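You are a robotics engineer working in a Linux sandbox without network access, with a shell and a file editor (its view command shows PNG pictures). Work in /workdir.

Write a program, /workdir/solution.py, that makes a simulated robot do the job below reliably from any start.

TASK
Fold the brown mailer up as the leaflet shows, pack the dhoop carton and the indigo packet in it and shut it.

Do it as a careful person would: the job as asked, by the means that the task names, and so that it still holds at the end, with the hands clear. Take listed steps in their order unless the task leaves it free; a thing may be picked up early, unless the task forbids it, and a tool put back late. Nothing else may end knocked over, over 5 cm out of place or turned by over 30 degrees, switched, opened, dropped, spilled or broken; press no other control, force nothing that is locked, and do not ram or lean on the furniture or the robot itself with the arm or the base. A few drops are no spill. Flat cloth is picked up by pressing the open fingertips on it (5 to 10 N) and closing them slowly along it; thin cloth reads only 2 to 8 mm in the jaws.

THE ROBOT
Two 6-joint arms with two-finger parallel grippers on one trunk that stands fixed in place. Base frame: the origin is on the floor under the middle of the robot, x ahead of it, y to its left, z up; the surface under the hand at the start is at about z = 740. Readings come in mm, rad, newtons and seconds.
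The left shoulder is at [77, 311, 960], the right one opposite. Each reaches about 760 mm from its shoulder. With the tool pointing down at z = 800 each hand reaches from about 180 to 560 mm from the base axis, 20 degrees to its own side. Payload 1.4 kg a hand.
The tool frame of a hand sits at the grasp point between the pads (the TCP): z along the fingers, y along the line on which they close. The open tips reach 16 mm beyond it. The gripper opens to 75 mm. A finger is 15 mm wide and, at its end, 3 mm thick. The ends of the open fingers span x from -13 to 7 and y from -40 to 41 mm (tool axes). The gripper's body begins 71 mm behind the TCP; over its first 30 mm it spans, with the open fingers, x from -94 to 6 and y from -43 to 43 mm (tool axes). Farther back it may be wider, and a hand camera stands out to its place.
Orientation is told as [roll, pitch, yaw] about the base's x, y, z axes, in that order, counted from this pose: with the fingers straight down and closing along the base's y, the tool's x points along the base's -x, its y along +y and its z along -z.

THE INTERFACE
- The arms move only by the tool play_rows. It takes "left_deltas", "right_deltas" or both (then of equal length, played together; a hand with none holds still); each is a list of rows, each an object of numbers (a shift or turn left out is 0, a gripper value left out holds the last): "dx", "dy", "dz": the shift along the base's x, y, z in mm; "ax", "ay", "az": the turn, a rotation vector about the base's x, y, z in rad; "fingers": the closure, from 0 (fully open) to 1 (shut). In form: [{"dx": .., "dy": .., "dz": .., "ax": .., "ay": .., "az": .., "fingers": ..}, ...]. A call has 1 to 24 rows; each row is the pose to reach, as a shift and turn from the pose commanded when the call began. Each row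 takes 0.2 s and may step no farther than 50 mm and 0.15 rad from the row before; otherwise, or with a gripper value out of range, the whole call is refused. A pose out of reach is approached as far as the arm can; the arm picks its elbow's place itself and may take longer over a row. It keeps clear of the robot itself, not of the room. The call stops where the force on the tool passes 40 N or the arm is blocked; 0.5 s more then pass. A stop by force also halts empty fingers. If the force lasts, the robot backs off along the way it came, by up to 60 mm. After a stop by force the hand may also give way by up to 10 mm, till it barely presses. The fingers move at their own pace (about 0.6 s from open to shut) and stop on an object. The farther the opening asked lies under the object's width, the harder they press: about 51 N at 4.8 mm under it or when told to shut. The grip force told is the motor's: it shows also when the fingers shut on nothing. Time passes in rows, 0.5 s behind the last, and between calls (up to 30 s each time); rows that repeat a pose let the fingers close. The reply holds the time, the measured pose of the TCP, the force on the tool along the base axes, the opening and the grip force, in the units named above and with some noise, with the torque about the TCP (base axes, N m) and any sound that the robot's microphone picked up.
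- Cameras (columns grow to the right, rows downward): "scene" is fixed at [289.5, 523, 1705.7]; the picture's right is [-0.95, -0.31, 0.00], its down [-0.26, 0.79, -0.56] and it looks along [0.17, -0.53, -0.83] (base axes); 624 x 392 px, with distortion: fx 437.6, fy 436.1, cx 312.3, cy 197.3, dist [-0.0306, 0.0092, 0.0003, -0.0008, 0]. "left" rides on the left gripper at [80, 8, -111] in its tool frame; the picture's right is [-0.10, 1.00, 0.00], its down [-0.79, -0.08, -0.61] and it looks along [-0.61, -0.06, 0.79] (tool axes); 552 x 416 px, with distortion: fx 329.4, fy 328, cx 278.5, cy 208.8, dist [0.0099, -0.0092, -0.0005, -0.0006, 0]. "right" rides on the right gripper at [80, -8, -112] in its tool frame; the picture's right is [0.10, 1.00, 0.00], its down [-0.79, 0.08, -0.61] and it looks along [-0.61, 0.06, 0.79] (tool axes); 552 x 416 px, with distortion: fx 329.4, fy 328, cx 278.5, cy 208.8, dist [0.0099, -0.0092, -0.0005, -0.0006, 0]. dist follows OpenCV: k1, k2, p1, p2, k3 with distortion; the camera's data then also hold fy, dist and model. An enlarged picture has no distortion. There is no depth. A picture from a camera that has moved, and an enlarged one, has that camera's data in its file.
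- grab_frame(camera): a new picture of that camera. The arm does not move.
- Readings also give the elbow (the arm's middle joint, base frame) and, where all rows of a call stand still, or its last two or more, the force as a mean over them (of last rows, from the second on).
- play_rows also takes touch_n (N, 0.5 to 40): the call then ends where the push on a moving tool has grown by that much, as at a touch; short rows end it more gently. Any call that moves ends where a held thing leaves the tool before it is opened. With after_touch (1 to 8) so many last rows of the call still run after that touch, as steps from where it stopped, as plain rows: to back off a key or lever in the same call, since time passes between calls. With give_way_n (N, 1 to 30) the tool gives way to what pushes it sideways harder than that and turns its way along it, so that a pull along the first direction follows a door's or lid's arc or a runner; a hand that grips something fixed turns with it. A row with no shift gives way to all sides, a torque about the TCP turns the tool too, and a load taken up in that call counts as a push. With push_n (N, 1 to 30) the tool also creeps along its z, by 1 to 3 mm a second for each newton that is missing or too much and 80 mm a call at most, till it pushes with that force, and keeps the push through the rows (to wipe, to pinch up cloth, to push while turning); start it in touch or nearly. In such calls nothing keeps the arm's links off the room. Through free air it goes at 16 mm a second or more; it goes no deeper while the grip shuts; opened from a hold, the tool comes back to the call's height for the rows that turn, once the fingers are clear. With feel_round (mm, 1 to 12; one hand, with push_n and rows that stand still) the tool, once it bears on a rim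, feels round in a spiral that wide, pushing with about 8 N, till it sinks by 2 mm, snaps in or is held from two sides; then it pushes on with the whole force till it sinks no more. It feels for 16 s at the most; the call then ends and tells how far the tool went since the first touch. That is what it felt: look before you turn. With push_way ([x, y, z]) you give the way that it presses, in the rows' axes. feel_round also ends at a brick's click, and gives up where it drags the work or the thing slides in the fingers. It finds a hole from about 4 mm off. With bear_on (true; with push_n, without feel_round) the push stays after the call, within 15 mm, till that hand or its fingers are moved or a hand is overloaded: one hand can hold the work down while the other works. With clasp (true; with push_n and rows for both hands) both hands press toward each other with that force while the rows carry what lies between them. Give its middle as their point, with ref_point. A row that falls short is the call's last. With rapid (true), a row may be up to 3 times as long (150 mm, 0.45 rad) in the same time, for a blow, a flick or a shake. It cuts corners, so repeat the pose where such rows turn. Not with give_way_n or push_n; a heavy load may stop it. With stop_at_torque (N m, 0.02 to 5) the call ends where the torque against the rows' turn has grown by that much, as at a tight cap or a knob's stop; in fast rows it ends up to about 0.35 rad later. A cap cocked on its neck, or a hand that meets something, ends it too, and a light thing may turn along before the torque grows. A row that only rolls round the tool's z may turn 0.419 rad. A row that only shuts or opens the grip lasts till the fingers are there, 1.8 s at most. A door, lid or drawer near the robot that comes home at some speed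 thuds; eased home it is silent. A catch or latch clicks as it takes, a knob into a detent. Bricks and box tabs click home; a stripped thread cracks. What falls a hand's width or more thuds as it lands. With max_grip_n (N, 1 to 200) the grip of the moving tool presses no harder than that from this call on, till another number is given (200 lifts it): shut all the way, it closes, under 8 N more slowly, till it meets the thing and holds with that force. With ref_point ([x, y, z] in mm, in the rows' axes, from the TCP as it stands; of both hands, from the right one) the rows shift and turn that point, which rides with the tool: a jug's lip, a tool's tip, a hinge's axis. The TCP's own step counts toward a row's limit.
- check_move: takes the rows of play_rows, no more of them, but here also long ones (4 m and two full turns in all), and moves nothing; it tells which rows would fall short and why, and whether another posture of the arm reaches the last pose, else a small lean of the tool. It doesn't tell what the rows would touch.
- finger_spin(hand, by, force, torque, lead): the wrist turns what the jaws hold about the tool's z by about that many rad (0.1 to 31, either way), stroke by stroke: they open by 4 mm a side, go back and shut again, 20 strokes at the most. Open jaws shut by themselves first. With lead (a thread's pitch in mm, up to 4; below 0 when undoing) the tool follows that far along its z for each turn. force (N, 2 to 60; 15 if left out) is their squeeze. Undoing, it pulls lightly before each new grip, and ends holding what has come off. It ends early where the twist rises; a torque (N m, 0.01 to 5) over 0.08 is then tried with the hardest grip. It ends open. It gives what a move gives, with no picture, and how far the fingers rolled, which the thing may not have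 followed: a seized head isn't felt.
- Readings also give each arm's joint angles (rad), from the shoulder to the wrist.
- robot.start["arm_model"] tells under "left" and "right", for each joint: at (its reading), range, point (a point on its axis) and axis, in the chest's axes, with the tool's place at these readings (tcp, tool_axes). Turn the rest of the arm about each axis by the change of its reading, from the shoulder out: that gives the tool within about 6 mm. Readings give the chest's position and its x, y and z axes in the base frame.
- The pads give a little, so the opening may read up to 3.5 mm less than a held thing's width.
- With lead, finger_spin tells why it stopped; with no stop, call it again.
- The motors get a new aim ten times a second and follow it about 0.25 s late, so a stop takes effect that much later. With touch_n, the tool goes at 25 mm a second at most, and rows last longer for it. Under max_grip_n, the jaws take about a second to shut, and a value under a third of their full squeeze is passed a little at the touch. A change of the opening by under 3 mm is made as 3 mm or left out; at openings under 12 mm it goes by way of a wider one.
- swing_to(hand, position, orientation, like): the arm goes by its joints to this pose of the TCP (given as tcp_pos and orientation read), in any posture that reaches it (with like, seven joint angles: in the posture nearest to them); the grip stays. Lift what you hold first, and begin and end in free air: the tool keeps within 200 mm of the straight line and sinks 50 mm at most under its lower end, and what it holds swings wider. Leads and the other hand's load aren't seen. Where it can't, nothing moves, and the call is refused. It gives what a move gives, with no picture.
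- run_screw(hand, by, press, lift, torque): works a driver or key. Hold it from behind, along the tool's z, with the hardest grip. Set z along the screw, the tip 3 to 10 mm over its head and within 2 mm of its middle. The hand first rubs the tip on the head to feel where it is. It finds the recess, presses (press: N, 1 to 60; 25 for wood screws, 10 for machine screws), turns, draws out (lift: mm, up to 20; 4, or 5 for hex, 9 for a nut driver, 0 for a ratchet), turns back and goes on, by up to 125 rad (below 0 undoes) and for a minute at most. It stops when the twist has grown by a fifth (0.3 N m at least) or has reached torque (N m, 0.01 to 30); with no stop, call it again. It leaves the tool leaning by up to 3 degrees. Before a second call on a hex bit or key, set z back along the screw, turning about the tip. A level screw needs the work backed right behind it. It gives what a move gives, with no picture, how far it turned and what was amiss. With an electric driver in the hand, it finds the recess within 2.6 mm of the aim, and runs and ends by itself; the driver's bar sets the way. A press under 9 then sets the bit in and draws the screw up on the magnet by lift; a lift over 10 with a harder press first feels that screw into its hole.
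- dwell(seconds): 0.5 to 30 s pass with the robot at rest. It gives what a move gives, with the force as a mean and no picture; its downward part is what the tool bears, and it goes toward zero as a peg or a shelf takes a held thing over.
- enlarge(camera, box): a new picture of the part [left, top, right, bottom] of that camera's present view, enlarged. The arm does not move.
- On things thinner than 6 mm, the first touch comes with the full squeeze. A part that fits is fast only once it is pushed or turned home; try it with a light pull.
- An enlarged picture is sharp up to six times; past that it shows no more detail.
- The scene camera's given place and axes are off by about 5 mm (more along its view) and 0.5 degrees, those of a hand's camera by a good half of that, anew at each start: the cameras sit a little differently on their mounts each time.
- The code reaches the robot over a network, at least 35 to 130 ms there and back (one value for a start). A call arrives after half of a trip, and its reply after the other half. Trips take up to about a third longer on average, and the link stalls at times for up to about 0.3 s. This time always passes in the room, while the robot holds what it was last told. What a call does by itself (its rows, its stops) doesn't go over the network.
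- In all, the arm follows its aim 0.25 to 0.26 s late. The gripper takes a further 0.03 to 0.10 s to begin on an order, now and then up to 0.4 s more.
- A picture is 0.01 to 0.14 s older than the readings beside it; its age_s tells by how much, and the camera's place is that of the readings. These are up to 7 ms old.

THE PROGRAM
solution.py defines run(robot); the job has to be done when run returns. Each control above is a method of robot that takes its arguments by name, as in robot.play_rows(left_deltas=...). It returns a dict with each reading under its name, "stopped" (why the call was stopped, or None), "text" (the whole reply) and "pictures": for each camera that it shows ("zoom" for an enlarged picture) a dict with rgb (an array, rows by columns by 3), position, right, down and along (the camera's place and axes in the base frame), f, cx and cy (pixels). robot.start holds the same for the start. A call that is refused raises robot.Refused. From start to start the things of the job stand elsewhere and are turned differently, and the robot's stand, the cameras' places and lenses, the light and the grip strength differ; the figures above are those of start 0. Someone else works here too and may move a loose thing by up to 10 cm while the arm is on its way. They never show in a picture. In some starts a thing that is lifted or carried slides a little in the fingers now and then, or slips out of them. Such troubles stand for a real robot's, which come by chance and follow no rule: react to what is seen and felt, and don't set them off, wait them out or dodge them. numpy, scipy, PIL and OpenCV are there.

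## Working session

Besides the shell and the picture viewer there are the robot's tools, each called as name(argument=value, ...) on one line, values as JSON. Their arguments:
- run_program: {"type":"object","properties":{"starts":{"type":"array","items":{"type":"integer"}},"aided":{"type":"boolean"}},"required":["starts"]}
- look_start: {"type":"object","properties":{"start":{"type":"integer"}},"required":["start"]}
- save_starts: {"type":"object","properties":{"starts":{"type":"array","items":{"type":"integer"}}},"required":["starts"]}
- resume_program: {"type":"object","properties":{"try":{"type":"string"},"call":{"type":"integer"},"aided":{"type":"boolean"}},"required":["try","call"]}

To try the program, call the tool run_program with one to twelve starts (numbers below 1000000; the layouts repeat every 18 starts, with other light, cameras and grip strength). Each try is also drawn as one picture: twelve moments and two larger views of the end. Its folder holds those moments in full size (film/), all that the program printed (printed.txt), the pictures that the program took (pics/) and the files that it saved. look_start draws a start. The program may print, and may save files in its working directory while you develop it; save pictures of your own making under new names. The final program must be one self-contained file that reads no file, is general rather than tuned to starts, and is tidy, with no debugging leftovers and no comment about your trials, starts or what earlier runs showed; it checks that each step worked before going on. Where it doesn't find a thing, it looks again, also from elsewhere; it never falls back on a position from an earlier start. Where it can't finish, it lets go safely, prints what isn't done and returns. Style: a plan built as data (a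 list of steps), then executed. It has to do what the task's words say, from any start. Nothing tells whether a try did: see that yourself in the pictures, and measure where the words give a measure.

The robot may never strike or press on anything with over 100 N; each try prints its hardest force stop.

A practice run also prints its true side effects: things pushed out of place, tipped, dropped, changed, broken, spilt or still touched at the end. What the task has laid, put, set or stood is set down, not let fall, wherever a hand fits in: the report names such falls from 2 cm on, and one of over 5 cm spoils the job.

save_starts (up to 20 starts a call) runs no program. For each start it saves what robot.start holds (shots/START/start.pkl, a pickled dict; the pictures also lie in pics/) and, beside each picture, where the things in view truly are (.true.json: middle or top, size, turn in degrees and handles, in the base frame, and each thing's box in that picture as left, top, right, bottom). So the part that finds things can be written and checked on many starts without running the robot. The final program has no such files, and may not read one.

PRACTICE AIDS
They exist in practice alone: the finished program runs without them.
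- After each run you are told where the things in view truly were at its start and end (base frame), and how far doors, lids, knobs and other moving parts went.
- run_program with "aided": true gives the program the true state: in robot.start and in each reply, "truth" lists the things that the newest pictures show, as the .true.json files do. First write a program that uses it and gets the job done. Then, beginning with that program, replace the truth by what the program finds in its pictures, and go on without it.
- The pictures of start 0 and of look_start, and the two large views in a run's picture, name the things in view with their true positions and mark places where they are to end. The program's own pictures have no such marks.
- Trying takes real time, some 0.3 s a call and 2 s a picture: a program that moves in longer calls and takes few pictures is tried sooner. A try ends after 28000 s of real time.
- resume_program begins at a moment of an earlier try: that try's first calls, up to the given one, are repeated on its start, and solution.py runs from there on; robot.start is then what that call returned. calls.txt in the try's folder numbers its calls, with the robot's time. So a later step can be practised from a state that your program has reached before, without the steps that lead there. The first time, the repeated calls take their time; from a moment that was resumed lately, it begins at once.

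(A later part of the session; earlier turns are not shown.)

run_program(starts=[55,57,58,41,42,43,44,45,51], aided=true)

```text
start 55: the program ran to its end; ended at 824 s after 417 calls; force stops 0; side effects: none; picture: runs/111_start55/film.png
truly, at the start (base frame, mm): brown mailer middle [332.0, 98.0, 741.0], turned -103.0 degrees; dhoop carton middle [603.0, 239.0, 749.0], turned 90.0 degrees; indigo packet middle [561.0, -287.0, 751.0], turned -27.0 degrees; brown mailer left inner wall middle [377.0, 290.0, 741.0], turned to 0.0 degrees (shut 90.0, open 0.0); yellow t-shirt middle [444.0, -760.0, 742.0], its own corners (two of the hem, then the upper outer ends) [[239.0, -911.0, 742.0], [240.0, -610.0, 743.0], [546.0, -530.0, 743.0], [546.0, -991.0, 743.0]], the middle of its top edge [625.0, -760.0, 742.0], 100% lying open; brown mailer left wall top middle [369.0, 256.0, 741.0], turned to 0.0 degrees (shut 90.0, open 0.0); brown mailer left front ear middle [273.0, 231.0, 741.0], turned to -0.0 degrees (shut 90.0, open 0.0); brown mailer left outer wall middle [361.0, 221.0, 741.0], turned to -0.0 degrees (shut 90.0, open 0.0); brown mailer left back ear middle [444.0, 190.0, 741.0], turned to 0.0 degrees (shut 90.0, open 0.0)
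truly, at the end (base frame, mm): brown mailer middle [448.0, -8.0, 741.0], turned -84.0 degrees; brown mailer left wall top middle [439.0, 82.0, 807.0], turned to 87.8 degrees (shut 90.0, open 0.0); brown mailer right wall top middle [457.0, -98.0, 807.0], turned to 89.4 degrees (shut 90.0, open 0.0); brown mailer left lid wing middle [442.0, 69.0, 781.0], turned to 103.3 degrees (shut 90.0, open 0.0); brown mailer right lid wing middle [457.0, -84.0, 781.0], turned to 103.1 degrees (shut 90.0, open 0.0); brown mailer left inner wall middle [440.0, 78.0, 775.0], turned to 91.5 degrees (shut 90.0, open 0.0); brown mailer left outer wall middle [439.0, 85.0, 774.0], turned to 89.6 degrees (shut 90.0, open 0.0); brown mailer lid middle [449.0, -8.0, 804.0], turned to 91.3 degrees (shut 90.0, open 0.0); brown mailer left front ear middle [408.0, 79.0, 773.0], turned to 89.5 degrees (shut 90.0, open 0.0); brown mailer right front ear middle [425.0, -100.0, 773.0], turned to 89.5 degrees (shut 90.0, open 0.0); brown mailer right inner wall middle [457.0, -94.0, 775.0], turned to 89.9 degrees (shut 90.0, open 0.0); brown mailer right outer wall middle [457.0, -101.0, 774.0], turned to 89.6 degrees (shut 90.0, open 0.0); brown mailer front wall middle [392.0, -13.0, 774.0], turned to 89.3 degrees (shut 90.0, open 0.0); brown mailer tuck flap middle [395.0, -13.0, 773.0], turned to 88.3 degrees (shut 90.0, open 0.0); brown mailer back wall middle [504.0, -2.0, 774.0], turned to 91.1 degrees (shut 90.0, open 0.0); mailer leaflet middle [777.0, 19.0, 873.0], turned -87.0 degrees
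truly, parts that move: brown mailer left inner wall turns from 90 (shut) to 0 (open) degrees: 0 at the start, 0 to 110.1 on the way, 91.5 at the end; brown mailer left wall top turns from 90 (shut) to 0 (open) degrees: 0 at the start, 0 to 90.7 on the way, 87.8 at the end; brown mailer left front ear turns from 90 (shut) to 0 (open) degrees: -0 at the start, -6.9 to 145 on the way, 89.5 at the end; brown mailer left outer wall turns from 90 (shut) to 0 (open) degrees: -0 at the start, -5 to 90.7 on the way, 89.6 at the end; brown mailer left back ear turns from 90 (shut) to 0 (open) degrees: 0 at the start, -18.7 to 145.1 on the way, 89.5 at the end; brown mailer back wall turns from 90 (shut) to 0 (open) degrees: -0 at the start, -0 to 144.5 on the way, 91.1 at the end; brown mailer front wall turns from 90 (shut) to 0 (open) degrees: 0 at the start, -1.3 to 139.7 on the way, 89.3 at the end; brown mailer right outer wall turns from 90 (shut) to 0 (open) degrees: -0 at the start, -3 to 90.5 on the way, 89.6 at the end

start 57: the program ran to its end; ended at 811 s after 414 calls; force stops 0; side effects: none; picture: runs/111_start57/film.png
truly, at the start (base frame, mm): brown mailer middle [452.0, 93.0, 741.0], turned -66.0 degrees; dhoop carton middle [499.0, 363.0, 749.0], turned -39.0 degrees; brown mailer inside top [455.0, 94.0, 743.0], turned -66.0 degrees; indigo packet middle [536.0, -344.0, 751.0], turned -102.0 degrees; brown mailer right front ear middle [418.0, -48.0, 741.0], turned to -0.0 degrees (shut 90.0, open 0.0); brown mailer front wall middle [371.0, 57.0, 741.0], turned to 0.0 degrees (shut 90.0, open 0.0); brown mailer right outer wall middle [503.0, -22.0, 741.0], turned to -0.0 degrees (shut 90.0, open 0.0); brown mailer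 right wall top middle [517.0, -55.0, 741.0], turned to 0.0 degrees (shut 90.0, open 0.0); brown mailer right inner wall middle [532.0, -87.0, 741.0], turned to 0.0 degrees (shut 90.0, open 0.0); brown mailer left inner wall middle [371.0, 273.0, 741.0], turned to 0.0 degrees (shut 90.0, open 0.0); brown mailer left front ear middle [325.0, 162.0, 741.0], turned to -0.0 degrees (shut 90.0, open 0.0); brown mailer left wall top middle [386.0, 241.0, 741.0], turned to 0.0 degrees (shut 90.0, open 0.0); brown mailer right back ear middle [578.0, 23.0, 741.0], turned to 0.0 degrees (shut 90.0, open 0.0); brown mailer back wall middle [533.0, 129.0, 741.0], turned to -0.0 degrees (shut 90.0, open 0.0); brown mailer left outer wall middle [400.0, 208.0, 741.0], turned to -0.0 degrees (shut 90.0, open 0.0); brown mailer left back ear middle [485.0, 234.0, 741.0], turned to 0.0 degrees (shut 90.0, open 0.0)
truly, at the end (base frame, mm): brown mailer middle [449.0, -4.0, 741.0], turned -86.0 degrees; brown mailer left wall top middle [442.0, 86.0, 807.0], turned to 88.9 degrees (shut 90.0, open 0.0); brown mailer right wall top middle [456.0, -94.0, 807.0], turned to 88.6 degrees (shut 90.0, open 0.0); brown mailer left lid wing middle [445.0, 72.0, 781.0], turned to 103.3 degrees (shut 90.0, open 0.0); brown mailer right lid wing middle [457.0, -80.0, 781.0], turned to 103.1 degrees (shut 90.0, open 0.0); brown mailer lid middle [450.0, -4.0, 804.0], turned to 91.5 degrees (shut 90.0, open 0.0); brown mailer left outer wall middle [442.0, 89.0, 774.0], turned to 89.6 degrees (shut 90.0, open 0.0); brown mailer left inner wall middle [443.0, 82.0, 775.0], turned to 90.5 degrees (shut 90.0, open 0.0); brown mailer left front ear middle [411.0, 83.0, 773.0], turned to 89.5 degrees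 (shut 90.0, open 0.0); brown mailer right front ear middle [425.0, -96.0, 773.0], turned to 89.5 degrees (shut 90.0, open 0.0); brown mailer right inner wall middle [456.0, -90.0, 775.0], turned to 90.7 degrees (shut 90.0, open 0.0); brown mailer right outer wall middle [457.0, -97.0, 774.0], turned to 89.6 degrees (shut 90.0, open 0.0); brown mailer front wall middle [393.0, -8.0, 774.0], turned to 89.3 degrees (shut 90.0, open 0.0); brown mailer tuck flap middle [396.0, -8.0, 773.0], turned to 88.1 degrees (shut 90.0, open 0.0); brown mailer back wall middle [505.0, 0.0, 774.0], turned to 90.9 degrees (shut 90.0, open 0.0)
truly, parts that move: brown mailer right front ear turns from 90 (shut) to 0 (open) degrees: -0 at the start, -5.4 to 145.3 on the way, 89.5 at the end; brown mailer front wall turns from 90 (shut) to 0 (open) degrees: 0 at the start, -1.3 to 138.6 on the way, 89.3 at the end; brown mailer right outer wall turns from 90 (shut) to 0 (open) degrees: -0 at the start, -6.2 to 90.4 on the way, 89.6 at the end; brown mailer right wall top turns from 90 (shut) to 0 (open) degrees: 0 at the start, 0 to 90.6 on the way, 88.6 at the end; brown mailer right inner wall turns from 90 (shut) to 0 (open) degrees: 0 at the start, 0 to 107 on the way, 90.7 at the end; brown mailer left inner wall turns from 90 (shut) to 0 (open) degrees: 0 at the start, 0 to 107.4 on the way, 90.5 at the end; brown mailer left front ear turns from 90 (shut) to 0 (open) degrees: -0 at the start, -5.4 to 145.2 on the way, 89.5 at the end; brown mailer left wall top turns from 90 (shut) to 0 (open) degrees: 0 at the start, -0.7 to 91 on the way, 88.9 at the end

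start 58: the program ran to its end; ended at 819 s after 429 calls; force stops 0; side effects: none; picture: runs/111_start58/film.png
truly, at the start (base frame, mm): brown mailer middle [353.0, 71.0, 741.0], turned -109.0 degrees; dhoop carton middle [475.0, 373.0, 749.0], turned -53.0 degrees; brown mailer inside top [357.0, 70.0, 743.0], turned -109.0 degrees; indigo packet middle [353.0, -294.0, 751.0], turned -130.0 degrees; brown mailer right outer wall middle [312.0, -48.0, 741.0], turned to -0.0 degrees (shut 90.0, open 0.0); brown mailer right front ear middle [233.0, -9.0, 741.0], turned to -0.0 degrees (shut 90.0, open 0.0); brown mailer left outer wall middle [394.0, 190.0, 741.0], turned to -0.0 degrees (shut 90.0, open 0.0); brown mailer right wall top middle [301.0, -82.0, 741.0], turned to 0.0 degrees (shut 90.0, open 0.0); brown mailer left front ear middle [307.0, 208.0, 741.0], turned to -0.0 degrees (shut 90.0, open 0.0); brown mailer left wall top middle [406.0, 224.0, 741.0], turned to 0.0 degrees (shut 90.0, open 0.0); brown mailer right inner wall middle [289.0, -115.0, 741.0], turned to 0.0 degrees (shut 90.0, open 0.0); brown mailer left inner wall middle [417.0, 258.0, 741.0], turned to 0.0 degrees (shut 90.0, open 0.0); brown mailer front wall middle [269.0, 100.0, 741.0], turned to 0.0 degrees (shut 90.0, open 0.0); brown mailer left back ear middle [473.0, 152.0, 741.0], turned to 0.0 degrees (shut 90.0, open 0.0); brown mailer right back ear middle [399.0, -66.0, 741.0], turned to 0.0 degrees (shut 90.0, open 0.0); brown mailer back wall middle [437.0, 42.0, 741.0], turned to -0.0 degrees (shut 90.0, open 0.0)
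truly, at the end (base frame, mm): brown mailer middle [447.0, -7.0, 741.0], turned -82.0 degrees; brown mailer left wall top middle [435.0, 82.0, 807.0], turned to 87.5 degrees (shut 90.0, open 0.0); brown mailer right wall top middle [460.0, -97.0, 807.0], turned to 89.6 degrees (shut 90.0, open 0.0); brown mailer left lid wing middle [438.0, 69.0, 781.0], turned to 103.3 degrees (shut 90.0, open 0.0); brown mailer right lid wing middle [459.0, -83.0, 781.0], turned to 103.1 degrees (shut 90.0, open 0.0); brown mailer left inner wall middle [435.0, 78.0, 775.0], turned to 91.9 degrees (shut 90.0, open 0.0); brown mailer left outer wall middle [434.0, 85.0, 774.0], turned to 89.6 degrees (shut 90.0, open 0.0); brown mailer lid middle [448.0, -7.0, 804.0], turned to 91.3 degrees (shut 90.0, open 0.0); brown mailer right front ear middle [428.0, -101.0, 773.0], turned to 89.5 degrees (shut 90.0, open 0.0); brown mailer left front ear middle [403.0, 78.0, 773.0], turned to 89.5 degrees (shut 90.0, open 0.0); brown mailer right inner wall middle [459.0, -93.0, 775.0], turned to 89.8 degrees (shut 90.0, open 0.0); brown mailer right outer wall middle [460.0, -100.0, 774.0], turned to 89.6 degrees (shut 90.0, open 0.0); brown mailer front wall middle [391.0, -15.0, 774.0], turned to 89.3 degrees (shut 90.0, open 0.0); brown mailer tuck flap middle [394.0, -15.0, 773.0], turned to 88.3 degrees (shut 90.0, open 0.0); brown mailer back wall middle [503.0, 1.0, 774.0], turned to 91.1 degrees (shut 90.0, open 0.0); mailer leaflet middle [780.0, -1.0, 873.0], turned -90.0 degrees
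truly, parts that move: brown mailer right outer wall turns from 90 (shut) to 0 (open) degrees: -0 at the start, -4.8 to 90.5 on the way, 89.6 at the end; brown mailer right front ear turns from 90 (shut) to 0 (open) degrees: -0 at the start, -6.7 to 145.4 on the way, 89.5 at the end; brown mailer left outer wall turns from 90 (shut) to 0 (open) degrees: -0 at the start, -5.1 to 90.6 on the way, 89.6 at the end; brown mailer right wall top turns from 90 (shut) to 0 (open) degrees: 0 at the start, 0 to 95.7 on the way, 89.6 at the end; brown mailer left front ear turns from 90 (shut) to 0 (open) degrees: -0 at the start, -6.7 to 145.2 on the way, 89.5 at the end; brown mailer left wall top turns from 90 (shut) to 0 (open) degrees: 0 at the start, 0 to 91.2 on the way, 87.5 at the end; brown mailer right inner wall turns from 90 (shut) to 0 (open) degrees: 0 at the start, 0 to 107.1 on the way, 89.8 at the end; brown mailer left inner wall turns from 90 (shut) to 0 (open) degrees: 0 at the start, 0 to 109.5 on the way, 91.9 at the end

start 41: the program ran to its end; ended at 744 s after 372 calls; force stops 2, the hardest at 40 N; side effects: none; picture: runs/111_start41/film.png
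truly, at the start (base frame, mm): brown mailer middle [393.0, 37.0, 741.0], turned -84.0 degrees; dhoop carton middle [391.0, 367.0, 749.0], turned 173.0 degrees; brown mailer inside top [397.0, 38.0, 743.0], turned -84.0 degrees; indigo packet middle [427.0, -303.0, 751.0], turned -109.0 degrees; brown mailer right front ear middle [317.0, -86.0, 741.0], turned to -0.0 degrees (shut 90.0, open 0.0); brown mailer left wall top middle [376.0, 198.0, 741.0], turned to 0.0 degrees (shut 90.0, open 0.0); brown mailer left outer wall middle [380.0, 162.0, 741.0], turned to -0.0 degrees (shut 90.0, open 0.0); brown mailer left inner wall middle [372.0, 233.0, 741.0], turned to 0.0 degrees (shut 90.0, open 0.0); brown mailer left front ear middle [294.0, 143.0, 741.0], turned to -0.0 degrees (shut 90.0, open 0.0); brown mailer right outer wall middle [406.0, -88.0, 741.0], turned to -0.0 degrees (shut 90.0, open 0.0); brown mailer right wall top middle [409.0, -124.0, 741.0], turned to 0.0 degrees (shut 90.0, open 0.0); brown mailer front wall middle [304.0, 28.0, 741.0], turned to 0.0 degrees (shut 90.0, open 0.0); brown mailer right inner wall middle [413.0, -159.0, 741.0], turned to 0.0 degrees (shut 90.0, open 0.0); brown mailer left back ear middle [468.0, 161.0, 741.0], turned to 0.0 degrees (shut 90.0, open 0.0); brown mailer right back ear middle [492.0, -68.0, 741.0], turned to 0.0 degrees (shut 90.0, open 0.0); brown mailer back wall middle [481.0, 46.0, 741.0], turned to -0.0 degrees (shut 90.0, open 0.0)
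truly, at the end (base frame, mm): brown mailer middle [399.0, 7.0, 741.0], turned -94.0 degrees; dhoop carton middle [391.0, 367.0, 749.0], turned 173.0 degrees; brown mailer inside top [403.0, 7.0, 743.0], turned -94.0 degrees; indigo packet middle [496.0, -346.0, 751.0], turned -108.0 degrees; brown mailer left wall top middle [405.0, 97.0, 808.0], turned to 69.6 degrees (shut 90.0, open 0.0); brown mailer left inner wall middle [405.0, 92.0, 777.0], turned to 107.1 degrees (shut 90.0, open 0.0); brown mailer left outer wall middle [405.0, 101.0, 774.0], turned to 89.8 degrees (shut 90.0, open 0.0); brown mailer front wall middle [344.0, 11.0, 774.0], turned to 91.3 degrees (shut 90.0, open 0.0); brown mailer left lid wing middle [493.0, 107.0, 851.0], turned to -0.9 degrees (shut 90.0, open 0.0); brown mailer right lid wing middle [480.0, -104.0, 851.0], turned to -0.7 degrees (shut 90.0, open 0.0); brown mailer lid middle [486.0, 2.0, 851.0], turned to -36.8 degrees (shut 90.0, open 0.0); brown mailer tuck flap middle [535.0, -1.0, 919.0], turned to 0.0 degrees (shut 90.0, open 0.0); brown mailer back wall middle [455.0, 4.0, 774.0], turned to 91.3 degrees (shut 90.0, open 0.0); brown mailer right front ear middle [363.0, -82.0, 772.0], turned to 86.9 degrees (shut 90.0, open 0.0); brown mailer right back ear middle [424.0, -86.0, 772.0], turned to 86.4 degrees (shut 90.0, open 0.0); brown mailer right inner wall middle [387.0, -184.0, 760.0], turned to 33.4 degrees (shut 90.0, open 0.0)
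truly, parts that move: brown mailer right front ear turns from 90 (shut) to 0 (open) degrees: -0 at the start, -6.7 to 145.4 on the way, 86.9 at the end; brown mailer left wall top turns from 90 (shut) to 0 (open) degrees: 0 at the start, -1.6 to 97.3 on the way, 69.6 at the end; brown mailer left outer wall turns from 90 (shut) to 0 (open) degrees: -0 at the start, -5.2 to 90.4 on the way, 89.8 at the end; brown mailer left inner wall turns from 90 (shut) to 0 (open) degrees: 0 at the start, 0 to 110.3 on the way, 107.1 at the end; brown mailer left front ear turns from 90 (shut) to 0 (open) degrees: -0 at the start, -6.7 to 145 on the way, 89.5 at the end; brown mailer right outer wall turns from 90 (shut) to 0 (open) degrees: -0 at the start, -5.2 to 2.2 on the way, 0.1 at the end; brown mailer right wall top turns from 90 (shut) to 0 (open) degrees: 0 at the start, 0 to 12.4 on the way, 1 at the end; brown mailer front wall turns from 90 (shut) to 0 (open) degrees: 0 at the start, -1.2 to 139.5 on the way, 91.3 at the end

start 42: the program ran to its end; ended at 858 s after 434 calls; force stops 0; side effects: none; picture: runs/111_start42/film.png
truly, at the start (base frame, mm): brown mailer middle [378.0, -69.0, 741.0], turned -117.0 degrees; dhoop carton middle [303.0, 172.0, 749.0], turned 167.0 degrees; brown mailer inside top [381.0, -71.0, 743.0], turned -117.0 degrees; indigo packet middle [615.0, -457.0, 751.0], turned -168.0 degrees; brown mailer front wall middle [298.0, -29.0, 741.0], turned to 0.0 degrees (shut 90.0, open 0.0); brown mailer left front ear middle [351.0, 73.0, 741.0], turned to -0.0 degrees (shut 90.0, open 0.0); brown mailer right front ear middle [248.0, -133.0, 741.0], turned to -0.0 degrees (shut 90.0, open 0.0); brown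 mailer left outer wall middle [434.0, 44.0, 741.0], turned to -0.0 degrees (shut 90.0, open 0.0); brown mailer left wall top middle [450.0, 76.0, 741.0], turned to 0.0 degrees (shut 90.0, open 0.0); brown mailer right outer wall middle [322.0, -182.0, 741.0], turned to -0.0 degrees (shut 90.0, open 0.0); brown mailer left inner wall middle [466.0, 107.0, 741.0], turned to 0.0 degrees (shut 90.0, open 0.0); brown mailer back wall middle [458.0, -109.0, 741.0], turned to -0.0 degrees (shut 90.0, open 0.0); brown mailer left back ear middle [508.0, -5.0, 741.0], turned to 0.0 degrees (shut 90.0, open 0.0); brown mailer right wall top middle [306.0, -214.0, 741.0], turned to 0.0 degrees (shut 90.0, open 0.0); brown mailer right inner wall middle [290.0, -245.0, 741.0], turned to 0.0 degrees (shut 90.0, open 0.0); brown mailer right back ear middle [405.0, -211.0, 741.0], turned to 0.0 degrees (shut 90.0, open 0.0)
truly, at the end (base frame, mm): brown mailer middle [452.0, -4.0, 741.0], turned -84.0 degrees; brown mailer left wall top middle [443.0, 86.0, 807.0], turned to 88.1 degrees (shut 90.0, open 0.0); brown mailer right wall top middle [461.0, -94.0, 807.0], turned to 88.8 degrees (shut 90.0, open 0.0); brown mailer right lid wing middle [461.0, -80.0, 781.0], turned to 103.1 degrees (shut 90.0, open 0.0); brown mailer left lid wing middle [446.0, 72.0, 781.0], turned to 103.3 degrees (shut 90.0, open 0.0); brown mailer lid middle [452.0, -4.0, 804.0], turned to 91.4 degrees (shut 90.0, open 0.0); brown mailer right front ear middle [429.0, -97.0, 773.0], turned to 89.5 degrees (shut 90.0, open 0.0); brown mailer right inner wall middle [461.0, -90.0, 775.0], turned to 90.6 degrees (shut 90.0, open 0.0); brown mailer right outer wall middle [461.0, -97.0, 774.0],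 turned to 89.6 degrees (shut 90.0, open 0.0); brown mailer left inner wall middle [443.0, 82.0, 775.0], turned to 91.3 degrees (shut 90.0, open 0.0); brown mailer left outer wall middle [443.0, 89.0, 774.0], turned to 89.6 degrees (shut 90.0, open 0.0); brown mailer left front ear middle [411.0, 82.0, 773.0], turned to 89.5 degrees (shut 90.0, open 0.0); brown mailer front wall middle [395.0, -10.0, 774.0], turned to 89.3 degrees (shut 90.0, open 0.0); brown mailer tuck flap middle [398.0, -9.0, 773.0], turned to 88.2 degrees (shut 90.0, open 0.0); brown mailer back wall middle [508.0, 2.0, 774.0], turned to 91.1 degrees (shut 90.0, open 0.0); mailer leaflet middle [781.0, -21.0, 873.0], turned -94.0 degrees
truly, parts that move: brown mailer front wall turns from 90 (shut) to 0 (open) degrees: 0 at the start, -1.1 to 139.8 on the way, 89.3 at the end; brown mailer left front ear turns from 90 (shut) to 0 (open) degrees: -0 at the start, -7 to 145.1 on the way, 89.5 at the end; brown mailer right front ear turns from 90 (shut) to 0 (open) degrees: -0 at the start, -7 to 145.8 on the way, 89.5 at the end; brown mailer left outer wall turns from 90 (shut) to 0 (open) degrees: -0 at the start, -4.9 to 90.5 on the way, 89.6 at the end; brown mailer left wall top turns from 90 (shut) to 0 (open) degrees: 0 at the start, -0.5 to 97.2 on the way, 88.1 at the end; brown mailer right outer wall turns from 90 (shut) to 0 (open) degrees: -0 at the start, -5 to 90.4 on the way, 89.6 at the end; brown mailer left inner wall turns from 90 (shut) to 0 (open) degrees: 0 at the start, 0 to 103.6 on the way, 91.3 at the end; brown mailer back wall turns from 90 (shut) to 0 (open) degrees: -0 at the start, -0.1 to 145.7 on the way, 91.1 at the end

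start 43: the program ran to its end; ended at 822 s after 418 calls; force stops 0; side effects: none; picture: runs/111_start43/film.png
truly, at the start (base frame, mm): brown mailer middle [373.0, -28.0, 741.0], turned -92.0 degrees; dhoop carton middle [501.0, 294.0, 749.0], turned 176.0 degrees; brown mailer inside top [377.0, -28.0, 743.0], turned -92.0 degrees; indigo packet middle [449.0, -332.0, 751.0], turned 78.0 degrees; brown mailer left front ear middle [289.0, 90.0, 741.0], turned to -0.0 degrees (shut 90.0, open 0.0); brown mailer left wall top middle [378.0, 134.0, 741.0], turned to 0.0 degrees (shut 90.0, open 0.0); brown mailer left outer wall middle [377.0, 98.0, 741.0], turned to -0.0 degrees (shut 90.0, open 0.0); brown mailer left inner wall middle [379.0, 169.0, 741.0], turned to 0.0 degrees (shut 90.0, open 0.0); brown mailer front wall middle [284.0, -25.0, 741.0], turned to 0.0 degrees (shut 90.0, open 0.0); brown mailer right front ear middle [281.0, -140.0, 741.0], turned to -0.0 degrees (shut 90.0, open 0.0); brown mailer left back ear middle [464.0, 84.0, 741.0], turned to 0.0 degrees (shut 90.0, open 0.0); brown mailer right outer wall middle [369.0, -154.0, 741.0], turned to -0.0 degrees (shut 90.0, open 0.0); brown mailer right wall top middle [368.0, -190.0, 741.0], turned to 0.0 degrees (shut 90.0, open 0.0); brown mailer right inner wall middle [366.0, -225.0, 741.0], turned to 0.0 degrees (shut 90.0, open 0.0); brown mailer right back ear middle [457.0, -146.0, 741.0], turned to 0.0 degrees (shut 90.0, open 0.0); brown mailer back wall middle [462.0, -31.0, 741.0], turned to -0.0 degrees (shut 90.0, open 0.0)
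truly, at the end (base frame, mm): brown mailer middle [458.0, -4.0, 741.0], turned -81.0 degrees; brown mailer left wall top middle [444.0, 85.0, 807.0], turned to 88.4 degrees (shut 90.0, open 0.0); brown mailer right wall top middle [471.0, -93.0, 807.0], turned to 88.8 degrees (shut 90.0, open 0.0); brown mailer left lid wing middle [447.0, 72.0, 781.0], turned to 103.3 degrees (shut 90.0, open 0.0); brown mailer right lid wing middle [470.0, -79.0, 781.0], turned to 103.1 degrees (shut 90.0, open 0.0); brown mailer right front ear middle [440.0, -98.0, 773.0], turned to 89.5 degrees (shut 90.0, open 0.0); brown mailer lid middle [458.0, -4.0, 804.0], turned to 91.3 degrees (shut 90.0, open 0.0); brown mailer left inner wall middle [444.0, 81.0, 775.0], turned to 91.0 degrees (shut 90.0, open 0.0); brown mailer left outer wall middle [443.0, 88.0, 774.0], turned to 89.6 degrees (shut 90.0, open 0.0); brown mailer right inner wall middle [471.0, -89.0, 775.0], turned to 90.6 degrees (shut 90.0, open 0.0); brown mailer right outer wall middle [472.0, -96.0, 774.0], turned to 89.6 degrees (shut 90.0, open 0.0); brown mailer left front ear middle [412.0, 80.0, 773.0], turned to 89.5 degrees (shut 90.0, open 0.0); brown mailer front wall middle [401.0, -13.0, 774.0], turned to 89.2 degrees (shut 90.0, open 0.0); brown mailer tuck flap middle [404.0, -12.0, 773.0], turned to 88.3 degrees (shut 90.0, open 0.0); brown mailer back wall middle [513.0, 5.0, 774.0], turned to 91.1 degrees (shut 90.0, open 0.0); mailer leaflet middle [771.0, 61.0, 873.0], turned -92.0 degrees
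truly, parts that move: brown mailer left front ear turns from 90 (shut) to 0 (open) degrees: -0 at the start, -6.2 to 145.4 on the way, 89.5 at the end; brown mailer left wall top turns from 90 (shut) to 0 (open) degrees: 0 at the start, -0.4 to 97.8 on the way, 88.4 at the end; brown mailer left outer wall turns from 90 (shut) to 0 (open) degrees: -0 at the start, -4.9 to 90.5 on the way, 89.6 at the end; brown mailer left inner wall turns from 90 (shut) to 0 (open) degrees: 0 at the start, 0 to 111.2 on the way, 91 at the end; brown mailer front wall turns from 90 (shut) to 0 (open) degrees: 0 at the start, -1.1 to 139.1 on the way, 89.2 at the end; brown mailer right front ear turns from 90 (shut) to 0 (open) degrees: -0 at the start, -6.2 to 145.5 on the way, 89.5 at the end; brown mailer left back ear turns from 90 (shut) to 0 (open) degrees: 0 at the start, -16 to 144.9 on the way, 89.5 at the end; brown mailer right outer wall turns from 90 (shut) to 0 (open) degrees: -0 at the start, -4.9 to 90.4 on the way, 89.6 at the end

start 44: the program ran to its end; ended at 911 s after 447 calls; force stops 0; side effects: none; picture: runs/111_start44/film.png
truly, at the start (base frame, mm): brown mailer middle [393.0, 162.0, 741.0], turned -66.0 degrees; dhoop carton middle [454.0, 437.0, 749.0], turned -128.0 degrees; brown mailer inside top [396.0, 163.0, 743.0], turned -66.0 degrees; indigo packet middle [619.0, -247.0, 751.0], turned -129.0 degrees; brown mailer left inner wall middle [312.0, 342.0, 741.0], turned to 0.0 degrees (shut 90.0, open 0.0); brown mailer left wall top middle [326.0, 309.0, 741.0], turned to 0.0 degrees (shut 90.0, open 0.0); brown mailer left outer wall middle [341.0, 277.0, 741.0], turned to -0.0 degrees (shut 90.0, open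 0.0); brown mailer left back ear middle [425.0, 303.0, 741.0], turned to 0.0 degrees (shut 90.0, open 0.0); yellow t-shirt middle [494.0, -710.0, 742.0], its own corners (two of the hem, then the upper outer ends) [[289.0, -861.0, 742.0], [290.0, -560.0, 743.0], [596.0, -480.0, 743.0], [596.0, -941.0, 743.0]], the middle of its top edge [675.0, -710.0, 742.0], 100% lying open; brown mailer left front ear middle [265.0, 231.0, 741.0], turned to -0.0 degrees (shut 90.0, open 0.0); brown mailer left lid wing middle [510.0, 331.0, 741.0], turned to 0.0 degrees (shut 90.0, open 0.0)
truly, at the end (base frame, mm): brown mailer middle [444.0, -9.0, 741.0], turned -85.0 degrees; brown mailer left wall top middle [436.0, 81.0, 807.0], turned to 89.0 degrees (shut 90.0, open 0.0); brown mailer right wall top middle [452.0, -99.0, 807.0], turned to 88.9 degrees (shut 90.0, open 0.0); brown mailer left lid wing middle [439.0, 67.0, 781.0], turned to 103.3 degrees (shut 90.0, open 0.0); brown mailer left inner wall middle [437.0, 77.0, 775.0], turned to 90.3 degrees (shut 90.0, open 0.0); brown mailer left outer wall middle [436.0, 84.0, 774.0], turned to 89.6 degrees (shut 90.0, open 0.0); brown mailer left front ear middle [405.0, 78.0, 773.0], turned to 89.5 degrees (shut 90.0, open 0.0); brown mailer right lid wing middle [452.0, -85.0, 781.0], turned to 103.1 degrees (shut 90.0, open 0.0); brown mailer lid middle [445.0, -9.0, 804.0], turned to 91.3 degrees (shut 90.0, open 0.0); brown mailer right front ear middle [421.0, -102.0, 773.0], turned to 89.5 degrees (shut 90.0, open 0.0); brown mailer right inner wall middle [452.0, -95.0, 775.0], turned to 90.5 degrees (shut 90.0, open 0.0); brown mailer right outer wall middle [453.0, -102.0, 774.0], turned to 89.6 degrees (shut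 90.0, open 0.0); brown mailer front wall middle [388.0, -14.0, 774.0], turned to 89.2 degrees (shut 90.0, open 0.0); brown mailer tuck flap middle [391.0, -14.0, 773.0], turned to 88.3 degrees (shut 90.0, open 0.0); brown mailer back wall middle [500.0, -4.0, 774.0], turned to 91.1 degrees (shut 90.0, open 0.0); mailer leaflet middle [837.0, 177.0, 873.0], turned -92.0 degrees
truly, parts that move: brown mailer left inner wall turns from 90 (shut) to 0 (open) degrees: 0 at the start, -4.7 to 111 on the way, 90.3 at the end; brown mailer left wall top turns from 90 (shut) to 0 (open) degrees: 0 at the start, -1.6 to 98.9 on the way, 89 at the end; brown mailer left outer wall turns from 90 (shut) to 0 (open) degrees: -0 at the start, -5.4 to 91.6 on the way, 89.6 at the end; brown mailer left back ear turns from 90 (shut) to 0 (open) degrees: 0 at the start, -14 to 144.8 on the way, 89.5 at the end; brown mailer left front ear turns from 90 (shut) to 0 (open) degrees: -0 at the start, -6.4 to 145.2 on the way, 89.5 at the end; brown mailer left lid wing turns from 90 (shut) to 0 (open) degrees: 0 at the start, -3.9 to 172 on the way, 103.3 at the end; brown mailer front wall turns from 90 (shut) to 0 (open) degrees: 0 at the start, -1.3 to 139.2 on the way, 89.2 at the end; brown mailer back wall turns from 90 (shut) to 0 (open) degrees: -0 at the start, -0 to 142.8 on the way, 91.1 at the end

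start 45: the program ran to its end; ended at 846 s after 439 calls; force stops 0; side effects: none; picture: runs/111_start45/film.png
truly, at the start (base frame, mm): brown mailer middle [350.0, 30.0, 741.0], turned -109.0 degrees; dhoop carton middle [233.0, 365.0, 749.0], turned 153.0 degrees; brown mailer inside top [354.0, 29.0, 743.0], turned -109.0 degrees; indigo packet middle [222.0, -254.0, 751.0], turned 40.0 degrees; brown mailer left front ear middle [305.0, 168.0, 741.0], turned to -0.0 degrees (shut 90.0, open 0.0); brown mailer left wall top middle [403.0, 183.0, 741.0], turned to 0.0 degrees (shut 90.0, open 0.0); brown mailer left inner wall middle [415.0, 216.0, 741.0], turned to 0.0 degrees (shut 90.0, open 0.0); brown mailer left outer wall middle [391.0, 149.0, 741.0], turned to -0.0 degrees (shut 90.0, open 0.0); brown mailer right front ear middle [229.0, -50.0, 741.0], turned to -0.0 degrees (shut 90.0, open 0.0); brown mailer right outer wall middle [308.0, -89.0, 741.0], turned to -0.0 degrees (shut 90.0, open 0.0); brown mailer right wall top middle [297.0, -123.0, 741.0], turned to 0.0 degrees (shut 90.0, open 0.0); brown mailer front wall middle [266.0, 59.0, 741.0], turned to 0.0 degrees (shut 90.0, open 0.0); brown mailer left back ear middle [470.0, 110.0, 741.0], turned to 0.0 degrees (shut 90.0, open 0.0); brown mailer right inner wall middle [285.0, -156.0, 741.0], turned to 0.0 degrees (shut 90.0, open 0.0); brown mailer right back ear middle [395.0, -107.0, 741.0], turned to 0.0 degrees (shut 90.0, open 0.0); brown mailer back wall middle [434.0, 1.0, 741.0], turned to -0.0 degrees (shut 90.0, open 0.0)
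truly, at the end (base frame, mm): brown mailer middle [451.0, -6.0, 741.0], turned -85.0 degrees; brown mailer left wall top middle [443.0, 84.0, 807.0], turned to 88.4 degrees (shut 90.0, open 0.0); brown mailer right wall top middle [460.0, -96.0, 807.0], turned to 89.2 degrees (shut 90.0, open 0.0); brown mailer left lid wing middle [445.0, 71.0, 781.0], turned to 103.3 degrees (shut 90.0, open 0.0); brown mailer right lid wing middle [460.0, -82.0, 781.0], turned to 103.1 degrees (shut 90.0, open 0.0); brown mailer lid middle [452.0, -6.0, 804.0], turned to 91.3 degrees (shut 90.0, open 0.0); brown mailer left inner wall middle [443.0, 80.0, 775.0], turned to 91.0 degrees (shut 90.0, open 0.0); brown mailer left outer wall middle [443.0, 87.0, 774.0], turned to 89.6 degrees (shut 90.0, open 0.0); brown mailer right front ear middle [428.0, -98.0, 773.0], turned to 89.5 degrees (shut 90.0, open 0.0); brown mailer left front ear middle [411.0, 81.0, 773.0], turned to 89.5 degrees (shut 90.0, open 0.0); brown mailer right inner wall middle [459.0, -92.0, 775.0], turned to 90.2 degrees (shut 90.0, open 0.0); brown mailer right outer wall middle [460.0, -99.0, 774.0], turned to 89.6 degrees (shut 90.0, open 0.0); brown mailer front wall middle [395.0, -11.0, 774.0], turned to 89.2 degrees (shut 90.0, open 0.0); brown mailer tuck flap middle [398.0, -11.0, 773.0], turned to 88.3 degrees (shut 90.0, open 0.0); brown mailer back wall middle [507.0, 0.0, 774.0], turned to 91.1 degrees (shut 90.0, open 0.0); mailer leaflet middle [743.0, -83.0, 873.0], turned -89.0 degrees
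truly, parts that move: brown mailer left front ear turns from 90 (shut) to 0 (open) degrees: -0 at the start, -6.5 to 144.9 on the way, 89.5 at the end; brown mailer left wall top turns from 90 (shut) to 0 (open) degrees: 0 at the start, -0.3 to 95.8 on the way, 88.4 at the end; brown mailer left inner wall turns from 90 (shut) to 0 (open) degrees: 0 at the start, 0 to 109.7 on the way, 91 at the end; brown mailer left outer wall turns from 90 (shut) to 0 (open) degrees: -0 at the start, -2.3 to 90.5 on the way, 89.6 at the end; brown mailer right front ear turns from 90 (shut) to 0 (open) degrees: -0 at the start, -6.5 to 145.3 on the way, 89.5 at the end; brown mailer right outer wall turns from 90 (shut) to 0 (open) degrees: -0 at the start, -2.5 to 90.4 on the way, 89.6 at the end; brown mailer right wall top turns from 90 (shut) to 0 (open) degrees: 0 at the start, 0 to 92.6 on the way, 89.2 at the end; brown mailer front wall turns from 90 (shut) to 0 (open) degrees: 0 at the start, -1.5 to 139.2 on the way, 89.2 at the end

start 51: the program ran to its end; ended at 782 s after 392 calls; force stops 0; side effects: none; picture: runs/111_start51/film.png
truly, at the start (base frame, mm): brown mailer middle [327.0, 25.0, 741.0], turned -65.0 degrees; dhoop carton middle [308.0, 367.0, 749.0], turned 95.0 degrees; brown mailer inside top [331.0, 27.0, 743.0], turned -65.0 degrees; indigo packet middle [534.0, -221.0, 751.0], turned -108.0 degrees; brown mailer left back ear middle [359.0, 166.0, 741.0], turned to 0.0 degrees (shut 90.0, open 0.0); brown mailer left outer wall middle [275.0, 140.0, 741.0], turned to -0.0 degrees (shut 90.0, open 0.0); brown mailer left wall top middle [260.0, 173.0, 741.0], turned to 0.0 degrees (shut 90.0, open 0.0); brown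 mailer left lid wing middle [444.0, 195.0, 741.0], turned to 0.0 degrees (shut 90.0, open 0.0); brown mailer left inner wall middle [245.0, 205.0, 741.0], turned to 0.0 degrees (shut 90.0, open 0.0); brown mailer back wall middle [408.0, 62.0, 741.0], turned to -0.0 degrees (shut 90.0, open 0.0); brown mailer lid middle [488.0, 99.0, 741.0], turned to -0.0 degrees (shut 90.0, open 0.0); brown mailer left front ear middle [200.0, 94.0, 741.0], turned to -0.0 degrees (shut 90.0, open 0.0); brown mailer tuck flap middle [564.0, 133.0, 741.0], turned to -0.0 degrees (shut 90.0, open 0.0); brown mailer front wall middle [247.0, -11.0, 741.0], turned to 0.0 degrees (shut 90.0, open 0.0); brown mailer right back ear middle [455.0, -43.0, 741.0], turned to 0.0 degrees (shut 90.0, open 0.0); brown mailer right lid wing middle [532.0, 2.0, 741.0], turned to 0.0 degrees (shut 90.0, open 0.0)
truly, at the end (base frame, mm): brown mailer middle [450.0, -5.0, 741.0], turned -84.0 degrees; brown mailer left wall top middle [440.0, 84.0, 807.0], turned to 88.6 degrees (shut 90.0, open 0.0); brown mailer right wall top middle [459.0, -95.0, 807.0], turned to 89.2 degrees (shut 90.0, open 0.0); brown mailer left lid wing middle [443.0, 71.0, 781.0], turned to 103.3 degrees (shut 90.0, open 0.0); brown mailer right lid wing middle [459.0, -81.0, 781.0], turned to 103.1 degrees (shut 90.0, open 0.0); brown mailer lid middle [450.0, -5.0, 804.0], turned to 91.3 degrees (shut 90.0, open 0.0); brown mailer left inner wall middle [440.0, 81.0, 775.0], turned to 90.7 degrees (shut 90.0, open 0.0); brown mailer left outer wall middle [440.0, 88.0, 774.0], turned to 89.6 degrees (shut 90.0, open 0.0); brown mailer right front ear middle [427.0, -98.0, 773.0], turned to 89.5 degrees (shut 90.0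, open 0.0); brown mailer left front ear middle [408.0, 81.0, 773.0], turned to 89.5 degrees (shut 90.0, open 0.0); brown mailer right inner wall middle [459.0, -91.0, 775.0], turned to 90.2 degrees (shut 90.0, open 0.0); brown mailer right outer wall middle [459.0, -98.0, 774.0], turned to 89.6 degrees (shut 90.0, open 0.0); brown mailer front wall middle [393.0, -11.0, 774.0], turned to 89.3 degrees (shut 90.0, open 0.0); brown mailer tuck flap middle [396.0, -11.0, 773.0], turned to 88.3 degrees (shut 90.0, open 0.0); brown mailer back wall middle [505.0, 1.0, 774.0], turned to 91.1 degrees (shut 90.0, open 0.0); mailer leaflet middle [784.0, 35.0, 873.0], turned -89.0 degrees
truly, parts that move: brown mailer left back ear turns from 90 (shut) to 0 (open) degrees: 0 at the start, -15.7 to 145 on the way, 89.5 at the end; brown mailer left outer wall turns from 90 (shut) to 0 (open) degrees: -0 at the start, -5.7 to 90.5 on the way, 89.6 at the end; brown mailer left wall top turns from 90 (shut) to 0 (open) degrees: 0 at the start, -0.4 to 97.7 on the way, 88.6 at the end; brown mailer left lid wing turns from 90 (shut) to 0 (open) degrees: 0 at the start, -2.4 to 172 on the way, 103.3 at the end; brown mailer left inner wall turns from 90 (shut) to 0 (open) degrees: 0 at the start, 0 to 107.3 on the way, 90.7 at the end; brown mailer back wall turns from 90 (shut) to 0 (open) degrees: -0 at the start, -0 to 143.5 on the way, 91.1 at the end; brown mailer lid turns from 90 (shut) to 0 (open) degrees: -0 at the start, -71.8 to 91.3 on the way, 91.3 at the end; brown mailer left front ear turns from 90 (shut) to 0 (open) degrees: -0 at the start, -6.7 to 145.3 on the way, 89.5 at the end
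```

```bash
cd /workdir; cp -r src /tmp/src_111; ./short_log 111_start41 0 200 | sed -n '/left side wall call/,$p' | cut -c1-220 | head -40; for s in 55 57 58 42 43 44 45 51; do echo "## $s"; grep -h '!!\|CRASH' runs/111_start$s/log.txt | cut -c1-160; done
```

```text
== fold the left side wall call 182 t=404 real 632
 look 187 hold_walls_upright q0.86 err[-0.3 0.9 -0.1] 390,4,-1 y2.1 F=83 li=35(+5) ri=34(+4)
 look 199 hold_walls_upright q0.84 err[0.2 0.9 -0.1] 390,4,-0 y1.6 F=90 B=86 ri=34(+3)
 look 205 hold_walls_upright q0.85 err[0.1 1.0 0.0] 391,4,-1 y1.6 F=83 li=35(+5) ri=34(+3)
 look 214 hold_walls_upright q0.85 err[-0.5 -0.2 -0.0] 392,5,-0 y0.4 F=86 B=88 ri=34
 look 226 raise_outer_wall q0.82 err[-1.7 -0.7 -0.2] 392,6,-0 y0.6 F=86 B=88 li=34 ri=34(+3)
  >> 242 play_once stopped in row 5 (right hand): the force on the tool passed its limit at 40 N (the readings are from after the stop); the commanded
!! fold the left side wall: stopped in row 5 (right hand): the force on the tool passed its limit at 40 N (the readings are from after the stop); the 
 look 251 take_stock q0.90 err[1.0 -0.3 -0.2] 393,5,-0 y0.5 F=86 lo=90 lt=70(-14) li=109(+8)
 look 254 hold_walls_upright q0.87 err[0.9 0.6 -0.1] 393,5,-0 y0.5 F=86 lo=90 lt=70(-14) li=109(+7)
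 look 263 hold_walls_upright q0.88 err[1.7 -1.5 0.1] 394,5,0 y-0.5 F=88 B=89 lt=69(-14) li=109(+7) ri=34(-7)
  >> 273 play_once stopped in row 1 (right hand): the force on the tool passed its limit at 40 N (the readings are from after the stop); the commanded
!! fold the left side wall: stopped in row 1 (right hand): the force on the tool passed its limit at 40 N (the readings are from after the stop); the 
 look 282 take_stock q0.89 err[1.4 1.4 -0.1] 394,7,-0 y-0.5 F=87 lo=90 lt=69(+6) li=109(-8)
 look 285 hold_walls_upright q0.88 err[0.8 2.2 0.0] 394,7,-0 y-0.5 F=87 lo=90 lt=69(+7) li=109(-9)
 look 295 hold_walls_upright q0.89 err[2.5 -1.7 0.1] 395,9,0 y-1.0 F=89 B=89 lt=69(+6) li=109(-10) rt=1(+6) ri=33(-11)
 look 301 hold_walls_upright q0.89 err[1.7 1.1 -0.2] 395,9,-0 y-1.0 F=89 lo=90 lt=70(+7) li=109(-9)
 look 311 hold_walls_upright q0.88 err[2.4 -0.9 0.0] 396,9,0 y-1.8 F=91 B=91 lt=70(+7) li=108(-9) rt=1(+8) ri=33(-12)
 look 317 hold_walls_upright q0.91 err[1.1 1.3 -0.1] 396,8,-0 y-1.8 F=91 lo=90 lt=70(+8) li=108(-9)
 look 328 hold_walls_upright q0.89 err[2.2 -0.5 0.0] 397,8,0 y-2.7 F=91 B=91 lt=70(+9) li=108(-9) ro=0(-3) rt=1(+10) ri=33(-13)
 look 334 hold_walls_upright q0.90 err[1.4 1.1 -0.2] 397,8,-0 y-2.7 F=91 lo=90 lt=70(+9) li=108(-10)
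 look 346 hold_walls_upright q0.89 err[2.5 -0.5 -0.0] 399,8,0 y-3.4 F=91 B=91 lt=70(+9) li=108(-10) ro=0(-3) rt=1(+11) ri=33(-13)
 look 352 hold_walls_upright q0.91 err[1.3 1.1 -0.2] 398,8,-0 y-3.3 F=91 lo=90 lt=70(+9) li=108(-10)
 look 364 hold_walls_upright q0.89 err[2.5 -0.4 -0.0] 400,7,0 y-3.8 F=91 B=91 lt=70(+12) li=107(-7) ro=0(-4) rt=1(+12) ri=33(-14)
!! fold the left side wall: the front and back walls do not stand upright
!! Not done: fold the left side wall; fold the right side wall; bring the mailer to the middle; pack the dhoop carton; pack the indigo packet; fold th
end real 1130
## 55
## 57
!! pack the indigo packet: the right hand holds 0.0 mm
## 58
!! pack the indigo packet: the right hand holds 0.0 mm
## 42
## 43
## 44
!! fold the left side wall: the left hand holds 0.0 mm
!! pack the dhoop carton: the fingers did not get down beside the dhoop carton
## 45
## 51
```

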